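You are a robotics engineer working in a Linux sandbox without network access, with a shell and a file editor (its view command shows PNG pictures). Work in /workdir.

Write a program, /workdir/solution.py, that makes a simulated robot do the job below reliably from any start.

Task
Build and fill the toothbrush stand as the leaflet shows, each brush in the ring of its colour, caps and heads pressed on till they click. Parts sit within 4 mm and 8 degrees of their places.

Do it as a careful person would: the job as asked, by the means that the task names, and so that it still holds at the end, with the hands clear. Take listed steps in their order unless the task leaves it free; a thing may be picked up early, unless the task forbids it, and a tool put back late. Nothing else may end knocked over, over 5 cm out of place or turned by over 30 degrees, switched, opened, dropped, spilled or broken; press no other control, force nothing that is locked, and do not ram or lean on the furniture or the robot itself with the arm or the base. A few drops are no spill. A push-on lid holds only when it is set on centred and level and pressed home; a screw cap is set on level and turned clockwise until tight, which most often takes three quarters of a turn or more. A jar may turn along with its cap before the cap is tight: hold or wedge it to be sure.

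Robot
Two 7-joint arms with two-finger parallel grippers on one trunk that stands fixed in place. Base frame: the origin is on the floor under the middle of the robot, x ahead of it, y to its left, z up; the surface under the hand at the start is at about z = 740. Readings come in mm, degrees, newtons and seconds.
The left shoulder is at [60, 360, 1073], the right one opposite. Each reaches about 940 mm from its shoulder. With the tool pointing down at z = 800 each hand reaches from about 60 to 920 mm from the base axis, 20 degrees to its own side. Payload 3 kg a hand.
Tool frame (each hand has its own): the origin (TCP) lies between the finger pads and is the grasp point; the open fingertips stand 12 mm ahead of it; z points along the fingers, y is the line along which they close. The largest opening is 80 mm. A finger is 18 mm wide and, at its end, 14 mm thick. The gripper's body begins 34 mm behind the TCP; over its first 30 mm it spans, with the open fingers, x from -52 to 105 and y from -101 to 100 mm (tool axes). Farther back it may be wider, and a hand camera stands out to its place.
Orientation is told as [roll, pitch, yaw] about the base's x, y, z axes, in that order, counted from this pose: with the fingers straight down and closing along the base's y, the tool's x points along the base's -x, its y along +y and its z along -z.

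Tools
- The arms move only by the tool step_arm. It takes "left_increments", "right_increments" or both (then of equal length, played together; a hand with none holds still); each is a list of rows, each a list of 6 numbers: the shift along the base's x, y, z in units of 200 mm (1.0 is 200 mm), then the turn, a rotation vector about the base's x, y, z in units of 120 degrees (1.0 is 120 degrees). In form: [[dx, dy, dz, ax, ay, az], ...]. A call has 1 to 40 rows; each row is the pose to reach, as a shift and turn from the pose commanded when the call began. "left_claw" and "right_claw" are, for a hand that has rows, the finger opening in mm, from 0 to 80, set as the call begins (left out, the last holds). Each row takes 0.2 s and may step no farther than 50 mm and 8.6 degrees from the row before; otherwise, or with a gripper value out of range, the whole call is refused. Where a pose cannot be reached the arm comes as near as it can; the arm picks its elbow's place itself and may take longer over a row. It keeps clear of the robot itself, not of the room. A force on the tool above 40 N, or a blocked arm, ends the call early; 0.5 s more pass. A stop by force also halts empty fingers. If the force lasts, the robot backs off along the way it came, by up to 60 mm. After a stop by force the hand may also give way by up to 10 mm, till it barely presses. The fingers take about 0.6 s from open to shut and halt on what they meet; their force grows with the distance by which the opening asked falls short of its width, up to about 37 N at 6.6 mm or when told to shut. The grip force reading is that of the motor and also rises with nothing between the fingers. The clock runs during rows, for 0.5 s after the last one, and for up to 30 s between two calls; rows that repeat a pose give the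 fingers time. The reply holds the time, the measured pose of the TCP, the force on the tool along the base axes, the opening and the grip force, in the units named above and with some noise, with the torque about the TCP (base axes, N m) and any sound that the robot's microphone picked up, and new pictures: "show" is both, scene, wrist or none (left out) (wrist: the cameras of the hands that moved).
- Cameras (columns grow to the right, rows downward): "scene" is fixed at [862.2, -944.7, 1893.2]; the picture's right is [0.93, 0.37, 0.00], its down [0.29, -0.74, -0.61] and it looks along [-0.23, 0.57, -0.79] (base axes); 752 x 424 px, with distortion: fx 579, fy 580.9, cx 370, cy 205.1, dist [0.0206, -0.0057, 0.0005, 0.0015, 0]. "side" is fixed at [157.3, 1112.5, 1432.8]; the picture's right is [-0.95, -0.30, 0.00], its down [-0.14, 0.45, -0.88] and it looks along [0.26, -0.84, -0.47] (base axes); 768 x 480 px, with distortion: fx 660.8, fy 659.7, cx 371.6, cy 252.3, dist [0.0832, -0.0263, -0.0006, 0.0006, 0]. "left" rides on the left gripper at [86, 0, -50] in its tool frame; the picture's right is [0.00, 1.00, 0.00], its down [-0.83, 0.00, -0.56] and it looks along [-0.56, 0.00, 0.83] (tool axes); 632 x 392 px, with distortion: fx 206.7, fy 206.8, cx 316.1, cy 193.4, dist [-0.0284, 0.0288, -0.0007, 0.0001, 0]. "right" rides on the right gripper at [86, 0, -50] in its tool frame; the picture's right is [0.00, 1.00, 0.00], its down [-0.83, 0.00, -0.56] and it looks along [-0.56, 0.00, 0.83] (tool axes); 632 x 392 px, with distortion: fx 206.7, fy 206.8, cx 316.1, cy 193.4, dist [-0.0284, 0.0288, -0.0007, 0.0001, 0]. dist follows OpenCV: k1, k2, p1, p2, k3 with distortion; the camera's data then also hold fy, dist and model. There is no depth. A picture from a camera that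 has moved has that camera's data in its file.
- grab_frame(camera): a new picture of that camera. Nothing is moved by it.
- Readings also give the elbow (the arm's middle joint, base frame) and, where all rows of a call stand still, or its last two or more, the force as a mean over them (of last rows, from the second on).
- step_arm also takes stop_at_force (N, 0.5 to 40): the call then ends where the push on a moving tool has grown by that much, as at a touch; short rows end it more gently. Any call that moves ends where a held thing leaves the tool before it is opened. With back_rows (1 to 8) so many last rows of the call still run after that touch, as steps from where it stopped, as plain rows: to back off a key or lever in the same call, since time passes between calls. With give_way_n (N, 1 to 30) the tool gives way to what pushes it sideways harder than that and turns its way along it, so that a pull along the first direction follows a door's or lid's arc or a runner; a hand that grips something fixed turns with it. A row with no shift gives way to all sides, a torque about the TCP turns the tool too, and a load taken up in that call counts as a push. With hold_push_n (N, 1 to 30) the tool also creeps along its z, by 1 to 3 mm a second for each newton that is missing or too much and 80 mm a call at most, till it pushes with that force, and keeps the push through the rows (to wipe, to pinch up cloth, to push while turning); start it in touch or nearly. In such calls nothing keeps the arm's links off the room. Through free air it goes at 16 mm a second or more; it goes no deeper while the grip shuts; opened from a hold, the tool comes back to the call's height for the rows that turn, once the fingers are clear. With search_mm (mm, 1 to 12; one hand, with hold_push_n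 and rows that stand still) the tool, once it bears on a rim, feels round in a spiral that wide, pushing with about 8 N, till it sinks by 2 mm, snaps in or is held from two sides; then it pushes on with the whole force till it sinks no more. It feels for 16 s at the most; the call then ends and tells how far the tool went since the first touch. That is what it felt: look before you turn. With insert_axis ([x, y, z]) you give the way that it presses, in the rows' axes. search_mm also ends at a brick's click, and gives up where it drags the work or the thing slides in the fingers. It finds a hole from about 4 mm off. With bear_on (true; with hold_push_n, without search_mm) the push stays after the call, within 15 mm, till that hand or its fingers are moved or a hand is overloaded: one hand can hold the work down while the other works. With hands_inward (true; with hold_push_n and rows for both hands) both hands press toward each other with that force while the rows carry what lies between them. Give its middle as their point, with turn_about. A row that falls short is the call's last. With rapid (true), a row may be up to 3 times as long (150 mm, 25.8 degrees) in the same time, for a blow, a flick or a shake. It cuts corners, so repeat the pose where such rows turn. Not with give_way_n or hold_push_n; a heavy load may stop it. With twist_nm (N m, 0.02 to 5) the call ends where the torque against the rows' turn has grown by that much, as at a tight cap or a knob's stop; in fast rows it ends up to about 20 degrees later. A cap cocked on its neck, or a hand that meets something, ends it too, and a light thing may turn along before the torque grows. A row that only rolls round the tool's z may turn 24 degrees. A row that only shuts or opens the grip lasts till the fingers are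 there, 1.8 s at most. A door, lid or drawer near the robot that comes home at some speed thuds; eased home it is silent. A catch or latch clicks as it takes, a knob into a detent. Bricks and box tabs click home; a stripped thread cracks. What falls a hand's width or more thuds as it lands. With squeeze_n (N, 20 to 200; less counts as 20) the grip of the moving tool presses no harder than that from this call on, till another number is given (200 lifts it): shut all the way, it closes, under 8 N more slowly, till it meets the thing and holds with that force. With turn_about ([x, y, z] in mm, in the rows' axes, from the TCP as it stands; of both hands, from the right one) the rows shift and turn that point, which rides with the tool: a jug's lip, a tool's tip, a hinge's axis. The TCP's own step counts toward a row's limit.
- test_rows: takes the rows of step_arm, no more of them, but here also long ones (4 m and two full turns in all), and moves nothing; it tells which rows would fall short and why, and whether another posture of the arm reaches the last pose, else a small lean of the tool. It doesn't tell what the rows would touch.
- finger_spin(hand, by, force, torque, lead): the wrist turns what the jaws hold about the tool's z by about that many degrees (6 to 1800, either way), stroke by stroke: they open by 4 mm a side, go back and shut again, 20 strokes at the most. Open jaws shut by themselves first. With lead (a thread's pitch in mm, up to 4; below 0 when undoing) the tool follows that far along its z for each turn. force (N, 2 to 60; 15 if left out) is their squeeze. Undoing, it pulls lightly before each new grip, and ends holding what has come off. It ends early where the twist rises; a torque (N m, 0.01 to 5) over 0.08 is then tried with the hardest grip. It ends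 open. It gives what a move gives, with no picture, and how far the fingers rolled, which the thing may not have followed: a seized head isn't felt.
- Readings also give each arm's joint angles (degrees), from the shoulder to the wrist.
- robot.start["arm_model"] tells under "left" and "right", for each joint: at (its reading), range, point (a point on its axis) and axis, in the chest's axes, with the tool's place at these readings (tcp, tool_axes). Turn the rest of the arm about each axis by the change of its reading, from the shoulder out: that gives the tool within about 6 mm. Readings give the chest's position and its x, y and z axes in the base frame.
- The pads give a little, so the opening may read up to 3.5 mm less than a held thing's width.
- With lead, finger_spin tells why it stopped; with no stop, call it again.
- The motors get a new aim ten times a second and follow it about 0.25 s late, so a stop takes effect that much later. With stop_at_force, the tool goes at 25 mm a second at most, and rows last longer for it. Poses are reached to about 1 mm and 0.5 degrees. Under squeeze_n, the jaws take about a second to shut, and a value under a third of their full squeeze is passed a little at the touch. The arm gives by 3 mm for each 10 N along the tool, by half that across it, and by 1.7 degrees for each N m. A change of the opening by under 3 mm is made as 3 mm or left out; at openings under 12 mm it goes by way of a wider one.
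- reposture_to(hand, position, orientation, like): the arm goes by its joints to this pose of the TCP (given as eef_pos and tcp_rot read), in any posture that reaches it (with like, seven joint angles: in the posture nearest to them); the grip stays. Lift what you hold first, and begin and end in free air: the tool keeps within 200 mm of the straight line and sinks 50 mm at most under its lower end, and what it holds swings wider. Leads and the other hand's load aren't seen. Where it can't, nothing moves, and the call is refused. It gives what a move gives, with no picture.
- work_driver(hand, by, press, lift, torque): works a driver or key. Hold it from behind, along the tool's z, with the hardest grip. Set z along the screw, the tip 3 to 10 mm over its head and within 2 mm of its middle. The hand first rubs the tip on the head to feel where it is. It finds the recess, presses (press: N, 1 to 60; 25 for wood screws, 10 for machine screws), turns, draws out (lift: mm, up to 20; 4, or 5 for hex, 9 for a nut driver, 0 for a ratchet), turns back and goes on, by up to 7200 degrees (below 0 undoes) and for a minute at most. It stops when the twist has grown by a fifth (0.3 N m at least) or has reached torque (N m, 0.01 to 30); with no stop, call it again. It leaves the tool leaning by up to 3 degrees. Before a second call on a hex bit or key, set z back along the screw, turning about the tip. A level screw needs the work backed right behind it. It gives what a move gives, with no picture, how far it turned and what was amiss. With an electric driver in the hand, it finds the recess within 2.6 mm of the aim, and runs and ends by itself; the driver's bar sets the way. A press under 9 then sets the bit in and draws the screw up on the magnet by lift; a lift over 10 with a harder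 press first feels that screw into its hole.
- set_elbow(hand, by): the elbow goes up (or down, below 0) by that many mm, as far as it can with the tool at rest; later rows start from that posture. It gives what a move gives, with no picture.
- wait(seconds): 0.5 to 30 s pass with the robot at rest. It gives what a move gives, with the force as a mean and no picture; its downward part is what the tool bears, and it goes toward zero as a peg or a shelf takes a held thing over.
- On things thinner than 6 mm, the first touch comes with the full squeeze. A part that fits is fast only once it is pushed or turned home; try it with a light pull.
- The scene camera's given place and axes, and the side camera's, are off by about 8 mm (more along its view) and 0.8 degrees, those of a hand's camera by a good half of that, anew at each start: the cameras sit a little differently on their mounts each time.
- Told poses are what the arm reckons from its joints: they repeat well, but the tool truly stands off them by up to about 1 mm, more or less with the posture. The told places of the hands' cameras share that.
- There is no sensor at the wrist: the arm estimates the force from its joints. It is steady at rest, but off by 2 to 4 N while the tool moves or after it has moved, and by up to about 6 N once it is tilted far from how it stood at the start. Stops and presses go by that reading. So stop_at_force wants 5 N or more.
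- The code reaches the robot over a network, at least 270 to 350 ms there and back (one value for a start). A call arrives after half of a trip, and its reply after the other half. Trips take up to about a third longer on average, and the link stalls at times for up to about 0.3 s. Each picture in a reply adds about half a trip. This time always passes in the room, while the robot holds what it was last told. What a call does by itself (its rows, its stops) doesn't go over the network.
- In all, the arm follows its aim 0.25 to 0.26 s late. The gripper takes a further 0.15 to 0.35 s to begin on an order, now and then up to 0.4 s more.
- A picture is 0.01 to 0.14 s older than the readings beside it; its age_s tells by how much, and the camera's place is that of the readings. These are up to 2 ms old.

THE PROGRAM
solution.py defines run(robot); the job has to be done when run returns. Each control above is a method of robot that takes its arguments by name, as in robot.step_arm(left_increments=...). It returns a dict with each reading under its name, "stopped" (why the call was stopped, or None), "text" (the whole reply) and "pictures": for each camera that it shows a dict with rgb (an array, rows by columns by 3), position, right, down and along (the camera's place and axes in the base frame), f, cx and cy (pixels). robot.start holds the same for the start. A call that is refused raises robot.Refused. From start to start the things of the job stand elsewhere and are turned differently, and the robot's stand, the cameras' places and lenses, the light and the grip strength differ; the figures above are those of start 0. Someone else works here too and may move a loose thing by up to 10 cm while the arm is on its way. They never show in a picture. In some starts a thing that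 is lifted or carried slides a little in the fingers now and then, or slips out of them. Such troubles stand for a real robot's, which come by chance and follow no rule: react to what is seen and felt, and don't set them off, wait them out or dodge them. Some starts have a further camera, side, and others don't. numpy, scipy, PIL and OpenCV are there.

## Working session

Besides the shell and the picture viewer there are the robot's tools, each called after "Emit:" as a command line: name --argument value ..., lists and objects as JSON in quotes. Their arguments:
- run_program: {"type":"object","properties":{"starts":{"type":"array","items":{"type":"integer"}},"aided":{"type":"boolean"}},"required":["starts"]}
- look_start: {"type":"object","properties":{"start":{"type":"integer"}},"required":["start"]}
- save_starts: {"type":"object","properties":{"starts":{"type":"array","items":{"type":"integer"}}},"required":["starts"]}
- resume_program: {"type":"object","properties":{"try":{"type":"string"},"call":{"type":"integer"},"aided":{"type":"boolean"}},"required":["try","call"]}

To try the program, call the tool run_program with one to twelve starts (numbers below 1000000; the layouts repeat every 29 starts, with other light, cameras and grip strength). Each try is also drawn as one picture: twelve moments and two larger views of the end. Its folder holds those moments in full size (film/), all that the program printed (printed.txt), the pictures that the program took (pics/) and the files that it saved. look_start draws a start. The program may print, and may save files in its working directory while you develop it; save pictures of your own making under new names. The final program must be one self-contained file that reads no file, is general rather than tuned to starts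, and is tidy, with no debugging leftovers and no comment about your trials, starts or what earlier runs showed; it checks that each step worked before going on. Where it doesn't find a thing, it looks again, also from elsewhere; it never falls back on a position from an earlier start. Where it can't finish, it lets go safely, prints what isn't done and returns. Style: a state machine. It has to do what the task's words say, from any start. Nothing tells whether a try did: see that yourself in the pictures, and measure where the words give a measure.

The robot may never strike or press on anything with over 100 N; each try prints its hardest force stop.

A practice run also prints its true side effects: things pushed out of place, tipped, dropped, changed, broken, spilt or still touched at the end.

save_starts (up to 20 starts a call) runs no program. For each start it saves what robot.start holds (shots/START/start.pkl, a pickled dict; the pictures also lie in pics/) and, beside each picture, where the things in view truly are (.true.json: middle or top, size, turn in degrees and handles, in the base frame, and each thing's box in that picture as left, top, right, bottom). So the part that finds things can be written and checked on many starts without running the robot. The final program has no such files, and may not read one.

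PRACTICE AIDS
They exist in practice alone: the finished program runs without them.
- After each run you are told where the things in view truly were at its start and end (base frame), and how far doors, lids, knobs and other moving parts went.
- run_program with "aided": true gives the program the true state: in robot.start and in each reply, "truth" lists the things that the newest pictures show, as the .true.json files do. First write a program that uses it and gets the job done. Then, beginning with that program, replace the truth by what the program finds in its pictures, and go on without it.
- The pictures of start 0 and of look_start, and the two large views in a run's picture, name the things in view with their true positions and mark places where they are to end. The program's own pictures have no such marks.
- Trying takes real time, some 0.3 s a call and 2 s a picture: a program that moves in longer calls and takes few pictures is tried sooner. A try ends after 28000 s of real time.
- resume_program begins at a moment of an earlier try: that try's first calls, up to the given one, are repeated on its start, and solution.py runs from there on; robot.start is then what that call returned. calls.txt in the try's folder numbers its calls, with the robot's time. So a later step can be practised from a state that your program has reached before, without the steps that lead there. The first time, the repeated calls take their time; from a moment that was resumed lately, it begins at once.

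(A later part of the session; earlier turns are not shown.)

```bash
cd /workdir/w; ls; cat x_shape.py; cat build.py; cat tail.py; wc -l p/*
```

```text
a.png
b.png
ba0.py
ba1.py
build.py
c.png
c8.pkl
d.png
det100.pkl
det101.pkl
det102.pkl
det103.pkl
det104.pkl
det105.pkl
det106.pkl
det107.pkl
det108.pkl
det109.pkl
det110.pkl
det111.pkl
dev.py
ed.py
exp_head.py
fg.py
fg2.py
geo.py
lay.py
m0.png
m100.pkl
m12.png
m18.png
m24.png
m6.png
mk.py
mont.py
o1.txt
o2.txt
ov0.py
p
p2.py
p3.py
prof.py
pv.py
sv.py
t1.py
t10.py
t2.py
t3.py
t4.py
t5.py
t6.py
t7.py
t8.py
t9.py
tail.py
v1.py
x8.pkl
x_servo.py
x_shape.py

def _next(self):
    j = self
    if getattr(j, 'cur', None):
        part = j.cur; arm = j.arm; top = part.points[:, 2].max(); _G['state'] = 'orbit ' + part.kind
        tip = HANDLING[part.kind].tip; n = 0
        for yaw in range(-150, 211, 60):
            hi = Pose((*part.pose.p[:2], top + 60), stance(arm.side * yaw, 0)); lo = Pose((*part.pose.p[:2], 740 + tip + 14), hi.R)
            if arm.strain(lo) > 6 or min(hand_gaps(lo, 80, [t for t in j.obstacles if t is not part])) < (2 if part.kind == 'cap' else 8): continue
            if not arm.can_follow(arm.route(hi, j.obstacles, 80) + [lo]): continue
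            j.go(hi, True, 80); arm.move(lo, look=True); arm.move(hi)
    if not j.kinds: return j.finish
    kind = j.kinds.pop(0); part = [t for t in j.scene if t.kind == kind][0]; j.step = [s for s in STEPS if s.kind == kind][0]; j.tries = 0
    arm = j.arms[part.pose.p[1] < 0]; j.use(arm); arm.raise_elbow()
    for place in free_spots(part, [arm], j.obstacles, j.table, np.array([520, arm.side * 330, 740])):
        spot = upright(*place, part.pose.yaw)
        way = next(transfers([arm], part, spot, (0,), j.obstacles, 20), None)
        if way: way.spot = spot; j.way, j.part, j.cur = way, part, part; return j.approach
    j.cur = None; return j.next_step
Job.next_step = Job.plan = _next
Job.kinds = ['timer', 'dispenser', 'cup', 'cap', 'head', 'handle', 'board']
_track = Job.track
Job.track = lambda s, *a: _track(s, *a) or True
import glob,sys
s=''.join(open(f).read() for f in sorted(glob.glob('/workdir/w/p/*.py')))
if 'final' not in sys.argv:
    r=[a for a in sys.argv[1:] if a.endswith('.pkl')]
    s+=open('/workdir/w/tail.py').read()+f'\nRESUME = {r[0] if r else None!r}\n'
    for a in sys.argv[1:]:
        if a.endswith('.py'): s+=open(a).read()
compile(s,'solution.py','exec'); open('/workdir/solution.py','w').write(s); print(len(s.splitlines()),'lines')


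# ======================= development wrapper
import pickle as _pk, time as _tm, traceback as _tb
np.set_printoptions(suppress=True, linewidth=200, precision=1)
_LOG = []; _G = dict(n=0, t=0, job=None, truth=[], views=[])
def _log(*a):
    with open('log.txt', 'a') as f: print(*a, file=f)
def _ps(P): return f'{P.p} y{P.yaw:.1f} l{P.lean:.1f}'
def _snap(j):
    return [(t.kind, t.colour, t.pose.p.copy(), t.pose.R.copy()) for t in j.scene]
_call = Arm.call
def _c(self, poses, look=False, claw=None, **o):
    goal = poses[-1]
    try: r = _call(self, poses, look, claw, **o)
    except Slipped:
        _log('   SLIPPED', self.pose.p, self.opening, self.stopped); raise
    _log(f"   #{_G['n']} t{r['t']:.0f} {self.name[0]} n{len(poses)} {self.pose.p} h{heading(self.pose):.0f}/{180-self.pose.lean:.0f} e{self.pose.p-goal.p} {length(to_vector(self.pose.R@goal.R.T)):.1f} F{r[self.name+'_wrist_force']} w{self.opening} q3:{self.joints[2]:.0f}",
         o or '', r.get('heard') or '', (self.stopped or '')[15:(260 if 'search_mm' in o else 75)], 'LOOK' if look else '')
    if look:
        v = r['view']; v.n = _G['n']; v.rec = dict(n=_G['n'], hand=self.name, pic={k: x for k, x in r['pictures'][self.name].items() if k != 'rgb'}, p=self.pose.p, R=self.pose.R, w=self.opening, state=_G.get('state'), truth=r.get('truth'),
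            mount=self.lens.mount.copy(), hue=self.lens.hue, scene=_snap(_G['job']), q=r[self.name + '_joint angles'], load=[(t.kind, t.colour, t.pose.p.copy(), t.pose.R.copy()) for t in v.load])
        _G['views'].append(v.rec)
    return r
Arm.call = _c
_cf = Arm.can_follow
def _cf2(self, goals):
    r = _cf(self, goals)
    if not r: _log('   cannot follow', self.name, goals[-1].p, round(heading(goals[-1])), _G['last'].get('text', '')[:300].replace('\n', ' | '))
    return r
Arm.can_follow = _cf2
_adjust = adjust
def adjust(views, freedoms, scene, *a, **k):
    old = {t: t.pose for t in freedoms}
    _adjust(views, freedoms, scene, *a, **k)
    if k.get('calibrate'): _log('  calib', [(x.name, np.round(x.lens.mount, 2).tolist()) for x in _G['job'].arms])
    elif not _G.get('quiet'):
        for t in freedoms:
            q = quality(views, t, scene); ax = views[-1].tool.R
            _log(f'  fit {t} v{len(views)} d(tool){np.round((t.pose.p-old[t].p)@ax,2).tolist()} r{to_vector(t.pose.R@old[t].R.T)@ax} -> {_ps(t.pose)} q{q[0]:.2f}/{q[1]} c{coverage(views,t,scene):.2f}')
_search = search
def search(views, thing, *a, **k):
    _G['quiet'] = True; t0 = _tm.process_time()
    try: r = _search(views, thing, *a, **k)
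    finally: _G['quiet'] = False
    _log(f'  search {thing} {r[0]:.2f} {_ps(r[1])} {_tm.process_time()-t0:.1f}s'); return r
_STATES = [n for n, f in vars(Job).items() if callable(f) and n not in ('run', '__init__') and f.__code__.co_firstlineno >= Job.survey.__code__.co_firstlineno and f.__code__.co_argcount == 1 and n not in ('measure',)]
def _wrap(name, f):
    def g(self):
        _G['state'] = name
        extra = ''
        if name == 'approach': w = self.way; extra = f'{w.part} {w.arm.name} cost {w.cost:.1f} spin {w.spin} spot {w.spot and w.spot.p}'
        if name in ('press', 'release', 'missed', 'lower'): extra = f'height {self.height():.1f} err(tool) {(self.part.pose.p-self.target().p)@stance(heading(self.arm.pose))} heard {self.heard}'
        if name == 'insert': extra = f'target {_ps(self.target())}'
        _log(f"== {name} #{_G['n']} {self.step and (self.step.kind, self.step.colour, self.step.place[0])} {extra}")
        if name in ('missed', 'find', 'slipped', 'back_off', 'skip') or (name == 'plan' and self.tries): print(name, f"#{_G['n']}", self.step and self.step.kind, extra[:12], end='; ')
        if name in ('plan', 'find', 'slipped', 'inspect', 'carry'): _save(self, name)
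        return f(self)
    g.__name__ = name
    return g
def _save(j, name):
    import io, os
    class P(_pk.Pickler):
        def persistent_id(s, o):
            if o is j.robot: return 'robot'
            if isinstance(o, View): return 'view'
            if isinstance(o, type) and o.__name__ in globals() and o.__module__ == Job.__module__: return 'class:' + o.__name__
    os.makedirs('states', exist_ok=True)
    with open(f"states/{_G['n']:04d}_{name}.pkl", 'wb') as f: P(f).dump(vars(j))
def _load(path, robot):
    class U(_pk.Unpickler):
        def persistent_load(s, i): return robot if i == 'robot' else None if i == 'view' else globals()[i[6:]]
    return U(open(path, 'rb')).load()
for _n in _STATES: setattr(Job, _n, _wrap(_n, getattr(Job, _n)))
class _Robot:
    def __init__(s, r): s._r = r
    def __getattr__(s, k):
        f = getattr(s._r, k)
        if k in ('start', 'Refused'): return f
        def g(**kw):
            _G['n'] += 1
            try: _G['last'] = r = f(**kw)
            except s._r.Refused as e: _log('   REFUSED', k, e); raise
            return r
        return g
def run(robot):
    t0 = _tm.process_time(); robot = _Robot(robot)
    if RESUME:
        j = Job.__new__(Job); j.__dict__.update(_load(RESUME, robot)); j.views = []
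        _G['n'] = int(RESUME.split('/')[-1][:4]); j.survey = getattr(j, RESUME.split('/')[-1][5:-4])
        for a in j.arms: a.read(robot.start)
    else: j = Job(robot)
    _G['job'] = j
    try: j.run()
    except Exception: _log(_tb.format_exc()); print(_tb.format_exc()[-600:])
    finally:
        _pk.dump(_G['views'], open('views.pkl', 'wb')); print(f"| placed {len(j.placed)} calls {_G['n']} cpu {_tm.process_time()-t0:.0f}")
  315 p/10_model.py
  235 p/20_vision.py
  174 p/30_search.py
  221 p/40_arm.py
  124 p/50_plan.py
  410 p/60_job.py
 1479 total
```

```bash
cd /workdir/w; cat p/10_model* p/20_vision*
```

```text
"""Builds the toothbrush stand and fills it, guided by the two hand cameras.

Every part has a model made of convex solids. The same models serve to find the parts
in the pictures, to fit their poses to the pictures' edges and to keep the hands clear.
Lengths are in mm, angles in degrees, forces in N.
"""
import collections
import copy
import functools
import heapq
import itertools

import cv2
import numpy as np
from scipy.spatial.transform import Rotation

TABLE = 740.0
UP = np.array([0.0, 0.0, 1.0])


# ----------------------------------------------------------------------------- geometry

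def turn(axis, angle):
    return Rotation.from_euler(axis, angle, degrees=True).as_matrix()


def from_vector(vector):
    return Rotation.from_rotvec(vector, degrees=True).as_matrix()


def to_vector(matrix):
    return Rotation.from_matrix(matrix).as_rotvec(degrees=True)


def wrap(angle, period=360.0):
    return (angle + period / 2) % period - period / 2


def length(vector):
    return np.linalg.norm(vector, axis=-1)


def unit(vector):
    return vector / np.maximum(length(vector), 1e-9)[..., None]


def grid(*axes):
    return np.stack(np.meshgrid(*axes, indexing='ij'), -1).reshape(-1, len(axes))


def spaced(low, high, step):
    """The middles of equal steps of at most that length from low to high."""
    count = max(1, int(np.ceil((high - low) / step)))
    return low + (np.arange(count) + 0.5) * (high - low) / count


class Pose:
    def __init__(self, p=(0, 0, 0), R=np.eye(3)):
        self.p, self.R = np.array(p, float), np.array(R, float)

    def __mul__(self, other):
        return Pose(self.apply(other.p), self.R @ other.R)

    def inverse(self):
        return Pose(-self.R.T @ self.p, self.R.T)

    def apply(self, points):
        return np.asarray(points, float) @ self.R.T + self.p

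    def local(self, points):
        return (np.asarray(points, float) - self.p) @ self.R

    def shifted(self, shift):
        return Pose(self.p + shift, self.R)

    def raised(self, height):
        return self.shifted(UP * height)

    @property
    def yaw(self):
        return np.degrees(np.arctan2(self.R[1, 0] - self.R[0, 1], self.R[0, 0] + self.R[1, 1]))

    @property
    def lean(self):
        return np.degrees(np.arccos(np.clip(self.R[2, 2], -1, 1)))


def upright(x, y, z, yaw=0.0):
    return Pose((x, y, z), turn('z', yaw))


# ------------------------------------------------------------------------------- models

PAINTS = {
    'table': (93, 110, 130), 'wood': (132, 107, 74), 'hole': (67, 51, 32), 'white': (162, 162, 162),
    'grey': (103, 108, 116), 'dark': (38, 41, 45), 'steel': (112, 113, 116), 'yellow': (160, 135, 35),
    'teal': (38, 114, 118), 'pink': (132, 72, 98), 'green': (48, 102, 65), 'blue': (36, 64, 118),
    'orange': (140, 84, 30), 'pale': (135, 143, 152), 'unknown': (90, 90, 90)}
PAINT = {name: index for index, name in enumerate(PAINTS)}
RGB = np.array(list(PAINTS.values()), float)
VAGUE = tuple(PAINT[name] for name in ('pale', 'unknown', 'steel', 'hole'))
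COLOURS = ('pink', 'green', 'blue', 'orange')


class Solid:
    """A convex piece along its own z: a cone frustum with end radii a and b, or a box
    with half sides a and b."""

    def __init__(self, is_round, z0, z1, a, b, paint, pose):
        self.is_round, self.z0, self.z1, self.a, self.b = is_round, z0, z1, a, b
        self.paint, self.pose, self.flat = PAINT[paint], pose, z1 - z0 < 0.2
        if is_round:
            angle = np.arange(24) * np.pi / 12
            slope = (a - b) / (z1 - z0)
            sides = np.c_[np.cos(angle), np.sin(angle), np.full(24, slope)]
            limits = np.full(24, a * np.cos(np.pi / 24) + slope * z0)
        else:
            sides, limits = np.array([[1, 0, 0], [-1, 0, 0], [0, 1, 0], [0, -1, 0]]), [a, a, b, b]
        normals = np.vstack([UP, -UP, sides])
        self.normals = unit(normals) @ pose.R.T
        self.limits = np.r_[z1, -z0, limits] / length(normals) + self.normals @ pose.p
        self.centre = pose.apply((0, 0, (z0 + z1) / 2))
        self.radius = np.hypot(max(a, b) if is_round else np.hypot(a, b), (z1 - z0) / 2)

    def entry(self, eye, rays):
        """How far each ray runs to the solid (infinite if it misses), and the face it meets."""
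        rate = rays @ self.normals.T
        reach = (self.limits - self.normals @ eye) / np.where(np.abs(rate) < 1e-9, 1e-9, rate)
        inward = np.where(rate <= -1e-9, reach, -np.inf)
        near, far = inward.max(1), np.where(rate > -1e-9, reach, np.inf).min(1)
        return np.where((near < far) & (near > 0), near, np.inf), self.normals[inward.argmax(1)]

    def distance(self, points):
        x, y, z = self.pose.local(points).T
        height = np.maximum(z - self.z1, self.z0 - z)
        if self.is_round:
            gaps = np.c_[np.hypot(x, y) - np.interp(z, [self.z0, self.z1], [self.a, self.b]), height]
        else:
            gaps = np.c_[np.abs(x) - self.a, np.abs(y) - self.b, height]
        return length(np.maximum(gaps, 0)) + np.minimum(gaps.max(1), 0)

    def creases(self):
        """Points on the solid's sharp edges, with the edges' directions."""
        step = np.clip(self.radius / 6, 1.5, 6)
        ends = [(self.z1, self.b)] + ([] if self.flat else [(self.z0, self.a)])
        rows = []
        for z, radius in ends:
            if self.is_round:
                for angle in spaced(0, 2 * np.pi, min(step, 2.5) / radius):
                    c, s = np.cos(angle), np.sin(angle)
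                    rows.append((radius * c, radius * s, z, -s, c, 0))
                continue
            for side in (-1, 1):
                rows += [(x, side * self.b, z, 1, 0, 0) for x in spaced(1 - self.a, self.a - 1, step)]
                rows += [(side * self.a, y, z, 0, 1, 0) for y in spaced(1 - self.b, self.b - 1, step)]
        if not self.is_round and self.z1 - self.z0 > 5:
            rows += [(*at, 0, 0, 1) for at in grid([-self.a, self.a], [-self.b, self.b],
                                                   spaced(self.z0 + 1, self.z1 - 1, step))]
        rows = np.array(rows, float)
        return self.pose.apply(rows[:, :3]), rows[:, 3:] @ self.pose.R.T

    def outline(self, eye):
        """The creases and, of a round solid, the two lines of its silhouette as seen from eye."""
        points, ways = ([part] for part in self.creases)
        x, y, z = self.pose.local(eye)
        slope = (self.b - self.a) / (self.z1 - self.z0)
        ratio = (self.a + slope * (z - self.z0)) / max(np.hypot(x, y), 1e-6)
        if self.is_round and not self.flat and abs(ratio) < 0.95:
            heights = spaced(self.z0, self.z1, 2.0)
            for side in (-1, 1):
                angle = np.arctan2(y, x) + side * np.arccos(ratio)
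                out = np.array([np.cos(angle), np.sin(angle), 0])
                radii = self.a + slope * (heights - self.z0)
                points.append(self.pose.apply(radii[:, None] * out + heights[:, None] * UP))
                ways.append(np.tile(self.pose.R @ unit(out * slope + UP), (len(heights), 1)))
        return np.vstack(points), np.vstack(ways)

    def moved(self, pose):
        return Solid(self.is_round, self.z0, self.z1, self.a, self.b, list(PAINTS)[self.paint],
                     pose * self.pose)


def rod(z0, z1, r0, r1, paint, x=0.0, y=0.0, R=np.eye(3), z=0.0):
    return Solid(True, z0, z1, r0, r1, paint, Pose((x, y, z), R))


def box(z0, z1, half_x, half_y, paint, x=0.0, y=0.0, R=np.eye(3), z=0.0):
    return Solid(False, z0, z1, half_x, half_y, paint, Pose((x, y, z), R))


def disc(z, radius, paint, x=0.0, y=0.0):
    return rod(z, z + 0.05, radius, radius, paint, x, y)


RINGS = dict(zip(COLOURS, (-78.0, -26.0, 26.0, 78.0)))
TO_FRONT = turn('x', 90)


def model(kind, colour='white'):
    """The solids of a thing, in its own frame: the origin under its middle, its front towards -y."""
    if kind == 'base':
        return ([box(0, 18, 140, 72, 'wood'), disc(18, 16, 'hole', -28, -36), disc(18, 12.45, 'hole', 28, -36)]
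                + [disc(18, 13.5, 'hole', x, 40) for x in RINGS.values()]
                + [box(18, 18.05, 5.9, 22.8, 'hole', x, 40) for x in (-122, 122)]
                + [rod(18, 27, 23.4, 21, 'grey', x, -36) for x in (-96, 96)])
    if kind == 'shelf':
        return ([box(0, 10, 136, 22, 'wood')] + [disc(10, 4.4, 'hole', x) for x in (-122, 122)]
                + [disc(10, 19, ring, x) for ring, x in RINGS.items()]
                + [disc(10.05, 13.5, 'hole', x) for x in RINGS.values()])
    if kind == 'handle':
        return [rod(0, 15.5, 12.9, 12.9, 'white'), rod(15.5, 92.5, 12.9, 12.9, colour),
                rod(92.5, 105, 12.9, 11.5, 'white'), rod(105, 112.5, 11.5, 8.2, 'white'),
                rod(112.5, 128, 2.2, 2.2, 'steel'), rod(11, 13.2, 4.6, 4.6, 'white', z=82.5, R=TO_FRONT)]
    if kind == 'head':
        return [rod(0, 17, 7.4, 7.4, colour), rod(17, 33, 7.4, 3.8, 'white'), rod(33, 54, 3.8, 3.4, 'white'),
                rod(-2.5, 3, 6.2, 6.2, 'white', z=58, R=TO_FRONT),
                rod(3, 10, 5.6, 5.6, 'white', z=58, R=TO_FRONT)]
    return {
        'board': lambda: [box(0, 58, 5, 22, 'wood'), rod(58, 78, 4, 4, 'steel')],
        'cap': lambda: [rod(0, 14, 10, 10, 'white')],
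        'cup': lambda: [rod(0, 70, 27, 22, 'white')],
        'timer': lambda: [rod(0, 11, 12, 12, 'yellow'), rod(11, 22, 9, 8, 'pink'), rod(22, 29, 8, 4, 'pink'),
                          rod(57, 68, 12, 12, 'yellow')],
        'dispenser': lambda: [rod(0, 78, 15.4, 15.4, 'pale'), rod(78, 97.5, 15.2, 13.9, 'teal')],
        'holder': lambda: [box(0, 17, 55, 34, 'dark')],
        'rack': lambda: [box(0, 6, 99.5, 44, 'dark'), box(6, 22, 99.5, 22, 'dark', 0, 22)],
        'rest': lambda: [box(0, 6.5, 119, 25, 'dark')] + [box(6.5, 17, 5, 25, 'dark', x) for x in (-52, 52)],
        'leaflet': lambda: [box(0, 330, 210, 1, 'white', R=turn('x', -30))],
    }[kind]()


class Thing:
    def __init__(self, kind, pose, colour='white', solids=None):
        self.kind, self.colour, self.pose, self.height = kind, colour, pose, pose.p[2]
        self.solids = solids or model(kind, colour)
        self.middle = np.mean([solid.centre for solid in self.solids], 0)
        self.radius = max(length(solid.centre - self.middle) + solid.radius for solid in self.solids)
        self.group = [self]

    def __str__(self):
        return self.kind if self.colour == 'white' else f'{self.colour} {self.kind}'

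    @property
    def centre(self):
        return self.pose.apply(self.middle)

    def skeleton(self):
        return np.vstack([solid.creases[0] for solid in self.solids if not solid.flat])

    @property
    def points(self):
        return self.pose.apply(self.skeleton)

    def distance(self, points):
        local = self.pose.local(points)
        return np.min([solid.distance(local) for solid in self.solids if not solid.flat], 0)

    def clearance(self, others, enough=25.0):
        """The smallest gap to other things; no more than enough is told."""
        own = self.points
        low, high, least = own.min(0) - enough, own.max(0) + enough, enough
        for other in others:
            if other is self or length(other.centre - self.centre) > other.radius + self.radius + enough:
                continue
            theirs = other.points
            near = theirs[((theirs > low) & (theirs < high)).all(1)]
            mine = own[((own > theirs.min(0) - enough) & (own < theirs.max(0) + enough)).all(1)]
            for thing, points in ((self, near), (other, mine)):
                if len(points):
                    least = min(least, thing.distance(points).min())
        return least

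    def level(self):
        """Stands the thing upright at the height of what bears it."""
        self.pose = upright(*self.pose.p[:2], self.height, self.pose.yaw)

    def join(self, group):
        """Leaves the things it stood with and stands with these from now on."""
        self.group.remove(self)
        self.group = group
        group.append(self)

    def carry_to(self, pose):
        """Moves the thing together with those it stands with."""
        change = pose * self.pose.inverse()
        for member in self.group:
            member.pose = change * member.pose


def within(eye, rays, centre, radius):
    """Which of the rays (unit vectors) pass through that ball."""
    offset = centre - eye
    return rays @ offset > np.sqrt(max(offset @ offset - radius ** 2, 0)) if length(offset) > radius \
        else np.ones(len(rays), bool)


def cast(things, eye, rays):
    """What each ray meets first: its distance, paint, surface normal and the thing's index."""
    depth = np.where(rays[:, 2] < -1e-3, (TABLE - 0.01 - eye[2]) / np.minimum(rays[:, 2], -1e-3), 1e5)
    paint, owner = np.full(len(rays), PAINT['table']), np.full(len(rays), -1)
    normal = np.tile(UP, (len(rays), 1))
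    for index, thing in enumerate(things):
        near = np.flatnonzero(within(eye, rays, thing.centre, thing.radius))
        origin, ways = thing.pose.local(eye), rays[near] @ thing.pose.R
        for solid in thing.solids if len(near) else ():
            some = within(origin, ways, solid.centre, solid.radius)
            if some.any():
                reach, face = solid.entry(origin, ways[some])
                first = reach < depth[near[some]]
                hit = near[some][first]
                depth[hit], paint[hit], owner[hit] = reach[first], solid.paint, index
                normal[hit] = face[first] @ thing.pose.R.T
    return depth, paint, normal, owner


# ------------------------------------------------------------------------------- vision

FINGER_OUTLINE = (((0, 14.5), 9.5, (0, 14.5), -7), ((7, 16), -6, (11, 26.5), -22), ((11, 26.5), -22, (11, 26.5), -36))


def sample(image, pixels):
    """The image's values at pixels of any shape (..., 2)."""
    flat = pixels.reshape(-1, 2).astype(np.float32)
    rows = np.resize(flat, (len(flat) // 4096 + 1, 4096, 2)) if len(flat) > 4096 else flat[None]
    values = cv2.remap(image, rows, None, cv2.INTER_LINEAR)
    return values.reshape(-1, *image.shape[2:])[:len(flat)].reshape(*pixels.shape[:-1], *image.shape[2:])


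def chroma(rgb):
    log = np.log(np.maximum(rgb, 0) + 12.0)
    return log[..., 0] - log[..., 1], log[..., 2] - log[..., 1], log.mean(-1)


def likeness(rgb):
    """For colours (..., 3), how likely each of the paints is, allowing for shade."""
    red, blue, light = (part[..., None] for part in chroma(rgb))
    paint_red, paint_blue, paint_light = (part.astype(np.float32) for part in chroma(RGB))
    spread = 0.06 + 0.13 * np.hypot(paint_red, paint_blue)
    shade = light - paint_light
    misfit = ((red - paint_red) ** 2 + (blue - paint_blue) ** 2) / spread ** 2 \
        + (shade / np.where(shade < 0, np.float32(0.33), np.float32(0.22))) ** 2
    return (1 + misfit / 8) ** -4


class Lens:
    """What is learnt of one hand camera: how it is off on its mount and the table's hue in it."""

    def __init__(self):
        self.mount, self.hue, self.gains = np.zeros(6), None, np.ones(3, np.float32)


class View:
    """A picture of a hand camera, free of distortion and balanced on the table's colour."""

    def __init__(self, picture, tool, opening, lens, load=None):
        self.tool, self.opening, self.lens, self.offset = tool, opening, lens, np.zeros(3)
        self.load = [copy.copy(load)] if load else []
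        self.told = Pose(picture['position'], np.array([picture[k] for k in ('right', 'down', 'along')]).T)
        self.focal = np.array([picture['f'], picture.get('fy', picture['f'])])
        self.centre = np.array([picture['cx'], picture['cy']])
        self.size = np.array(picture['rgb'].shape[1::-1])
        matrix = np.array([[self.focal[0], 0, self.centre[0]], [0, self.focal[1], self.centre[1]], [0, 0, 1]])
        source, _ = cv2.initUndistortRectifyMap(matrix, np.array(picture.get('dist', [0] * 5), float), None, matrix,
                                                tuple(self.size), cv2.CV_32FC2)
        self.inside = ((source > 2) & (source < self.size - 3)).all(-1)
        self.image = cv2.remap(picture['rgb'].astype(np.float32), source, None, cv2.INTER_CUBIC)
        self.update()
        self.balance()
        self.image = cv2.GaussianBlur(self.image * lens.gains, (0, 0), 0.6)

    def update(self):
        """Takes over the latest corrections of the camera's place."""
        mount = self.lens.mount
        self.camera = (self.told * Pose(mount[:3], from_vector(mount[3:]))).shifted(self.offset)
        self.eye = self.camera.p
        hidden = (~self.inside).astype(np.uint8)
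        for side, (near, z0, far, z1) in itertools.product((-1, 1), FINGER_OUTLINE):
            corners = [(x, side * (self.opening / 2 + y), z) for x in (-9.5, 9.5)
                       for span, z in ((near, z0), (far, z1)) for y in span]
            pixels = np.round(self.project(self.tool.apply(corners))).astype(np.int32)
            cv2.fillConvexPoly(hidden, cv2.convexHull(pixels), 1)
        hidden[-24:] = 1
        margin = 5 if mount.any() else 21
        self.usable = 1.0 - cv2.dilate(hidden, np.ones((margin, margin), np.uint8)).astype(np.float32)

    def balance(self):
        """Finds the gains that give the table, the bluest large surface in view, its usual colour."""
        pixels = grid(*(np.arange(4, size, 6) for size in self.size))
        colours = sample(self.image, pixels)[(sample(self.usable, pixels) > 0.5) & (self.rays(pixels)[:, 2] < -0.3)]
        red, blue, light = chroma(colours)
        tint = blue - red
        if self.lens.hue is None:
            self.lens.hue = np.percentile(tint, 88, method='nearest')
            for _ in range(4):
                self.lens.hue = np.percentile(tint[np.abs(tint - self.lens.hue) < 0.06], 50, method='nearest')
        table = np.abs(tint - self.lens.hue) < 0.06
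        if table.sum() > 100:
            lit = np.median(colours[table & (light >= np.median(light[table]))], 0)
            self.lens.gains = (RGB[PAINT['table']] / np.maximum(lit, 1)).astype(np.float32)

    def project(self, points):
        local = self.camera.local(points)
        return local[..., :2] / np.maximum(local[..., 2:], 1e-3) * self.focal + self.centre

    def rays(self, pixels):
        return unit(np.c_[(pixels - self.centre) / self.focal, np.ones(len(pixels))] @ self.camera.R.T)

    def shows(self, points):
        return sample(self.usable, np.clip(self.project(points), -9, 9999)) > 0.99

    def paints(self):
        """For each paint a picture of how surely a pixel shows it."""
        like = likeness(self.image)
        return np.moveaxis(like / (like.max(-1, keepdims=True) + 0.01), -1, 0).astype(np.float32).copy()

    def explained(self, things):
        """A picture of how surely each pixel shows one of these things."""
        covered = {}
        for thing in things + self.load:
            for solid in thing.solids:
                points = thing.pose.apply(solid.creases[0])
                points = points[self.camera.local(points)[:, 2] > 20]
                if len(points) > 2:
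                    mask = covered.setdefault(solid.paint, np.zeros(self.usable.shape, np.float32))
                    cv2.fillConvexPoly(mask, cv2.convexHull(np.round(self.project(points)).astype(np.int32)), 1)
        shares = [cv2.dilate(mask, np.ones((3, 3))) * self.paints[paint] for paint, mask in covered.items()]
        return np.clip(2 * np.max(shares, 0), 0, 1) if shares else np.float32(0)


class Edges:
    """The edges of a thing that a view should show, and the colour step across each."""

    def __init__(self, view, thing, scene):
        self.view, self.thing = view, thing
        origin = thing.pose.local(view.eye)
        points, ways = (np.vstack(part) for part in zip(*(solid.outline(origin) for solid in thing.solids)))
        seen = view.shows(thing.pose.apply(points))
        self.points, self.ways = points[seen], ways[seen]
        self.step, self.sides = np.zeros((0, 3)), np.zeros((2, 0), int)
        if not seen.any():
            return
        world, pixels, across = self.placed()
        scene = [thing] + [other for other in scene + view.load if other is not thing]
        probes = np.vstack([pixels, pixels - 1.3 * across, pixels + 1.3 * across])
        depth, paint, normal, owner = (part.reshape(3, len(pixels), *part.shape[1:])
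                                       for part in cast(scene, view.eye, view.rays(probes)))
        distance = length(world - view.eye)
        colour = RGB[paint] * (0.64 + 0.36 * np.maximum(normal[..., 2:], 0))
        step, mean = colour[2] - colour[1], unit(colour[2] + colour[1])
        step -= 0.6 * mean * (step * mean).sum(1, keepdims=True)
        covered = ((owner[1:] != 0) & (depth[1:] < distance + 3)).any(0)
        keep = (depth[0] > distance - 1.5) & (owner[1:] == 0).any(0) & ~covered & (length(step) > 11)
        keep &= (paint[1:] != PAINT['unknown']).all(0)
        self.points, self.ways, self.step, self.sides = self.points[keep], self.ways[keep], step[keep], paint[1:, keep]

    def placed(self):
        world = self.thing.pose.apply(self.points)
        pixels = self.view.project(world)
        along = unit(self.view.project(world + 0.1 * self.ways @ self.thing.pose.R.T) - pixels)
        return world, pixels, along[:, ::-1] * (1, -1)

    def measure(self, reach):
        """For each edge point: whether the picture has that edge within reach pixels, how far
        off it lies, the point, and the pixels by which it moves per mm."""
        world, pixels, across = self.placed()
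        offsets = np.arange(-np.ceil(reach) - 1, np.ceil(reach) + 1.1, 0.5)
        line = pixels[:, None] + offsets[:, None] * across[:, None]
        profile = (sample(self.view.image, line) * unit(self.step)[:, None]).sum(2)
        slope, offsets = profile[:, 2:] - profile[:, :-2], offsets[1:-1]
        before, at, after = slope[:, :-2], slope[:, 1:-1], slope[:, 2:]
        peaks = (at >= before) & (at > after) & (sample(self.view.usable, line[:, 2:-2]) > 0.99)
        merit = np.minimum(at, 0.35 * length(self.step)[:, None]) / (1 + (offsets[1:-1] / reach) ** 2 * 1.5)
        rows, best = np.arange(len(at)), np.where(peaks, merit, 0).argmax(1)
        before, at, after = before[rows, best], at[rows, best], after[rows, best]
        found = peaks[rows, best] & (at > np.maximum(2.5, 0.07 * length(self.step)))
        gap = offsets[best + 1] + 0.25 * (before - after) / np.minimum(before - 2 * at + after, -1e-6)
        local = self.view.camera.local(world)
        scaled = across * self.view.focal
        rate = np.c_[scaled, -(scaled * local[:, :2]).sum(1) / local[:, 2]] / local[:, 2:]
        return found, gap, world, rate @ self.view.camera.R.T

    def matched(self):
        """Which edge points the picture bears out, in place and in colour."""
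        if not len(self.points):
            return np.zeros(0, bool)
        found, gap, _, _ = self.measure(2)
        _, pixels, across = self.placed()
        like = likeness(sample(self.view.image, pixels + np.array([-2.0, 2.0])[:, None, None] * across))
        fitting = np.take_along_axis(like, self.sides[..., None], 2)[..., 0] > 0.1 * like.max(2)
        return found & (np.abs(gap) < 1.3) & fitting.any(0)


def quality(views, thing, scene):
    """The share of a thing's edge points that the views bear out, and their number."""
    matched = np.concatenate([Edges(view, thing, scene).matched() for view in views])
    return matched.sum() / (len(matched) + 4), len(matched)


STANDING = (30, 30, 0.01, 0.01, 0.01, 10)


def adjust(views, freedoms, scene, reaches=(5, 3, 2, 1.5), frame=None, calibrate=False):
    """Fits the poses of things to the views' edges, and the cameras' mounts too if asked.

    freedoms tells for each thing how far it may be off along x, y, z and round them: in the
    axes and about the origin of frame, or else in the room's axes about the thing's foot.
    """
    things = list(freedoms)
    lenses = list(dict.fromkeys(view.lens for view in views)) if calibrate else []
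    spreads = np.concatenate([freedoms[thing] for thing in things] + [(6, 6, 6, 1, 1, 1)] * len(lenses)
                             + [(0.3, 0.3, 0.3)] * (len(views) * calibrate))
    frames = {thing: frame or Pose(thing.pose.p) for thing in things}
    total = np.zeros(len(spreads))
    for stage, reach in enumerate(reaches):
        if stage % 2 == 0:
            sets = [Edges(view, thing, scene) for view in views for thing in things]
        blocks = []
        for edges in (edges for edges in sets if len(edges.points)):
            view, axes = edges.view, frames[edges.thing]
            found, gap, world, rate = edges.measure(reach)
            columns = [6 * things.index(edges.thing) + np.arange(6)]
            slopes = [rate @ axes.R, np.radians(np.cross(world - axes.p, rate)) @ axes.R]
            if calibrate:
                columns += [6 * (len(things) + lenses.index(view.lens)) + np.arange(6),
                            6 * (len(things) + len(lenses)) + 3 * views.index(view) + np.arange(3)]
                slopes += [-rate @ view.camera.R, -np.radians(np.cross(world - view.eye, rate)) @ view.camera.R, -rate]
            blocks.append((np.concatenate(columns), np.hstack(slopes)[found], gap[found]))
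        change = np.zeros(len(spreads))
        for scale in reach * np.array([0.5, 0.35, 0.25, 0.2, 0.2]):
            system, right = np.diag(spreads ** -2.0), -total * spreads ** -2.0
            for columns, slopes, gap in blocks:
                weight = 1 / (1 + ((gap - slopes @ change[columns]) / scale) ** 2) / (0.5 + scale) ** 2
                system[np.ix_(columns, columns)] += slopes.T @ (slopes * weight[:, None])
                right[columns] += slopes.T @ (gap * weight)
            change = np.linalg.solve(system, right)
        total += change
        for thing, twist in zip(things, change[:6 * len(things)].reshape(-1, 6)):
            axes = frames[thing]
            thing.pose = axes * Pose(twist[:3], from_vector(twist[3:])) * axes.inverse() * thing.pose
            frames[thing] = axes.shifted(axes.R @ twist[:3])
        if calibrate:
            rest = change[6 * len(things):]
            for lens, twist in zip(lenses, rest[:6 * len(lenses)].reshape(-1, 6)):
                lens.mount = lens.mount + twist
            for view, shift in zip(views, rest[6 * len(lenses):].reshape(-1, 3)):
                view.offset = view.offset + shift
                view.update()
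```

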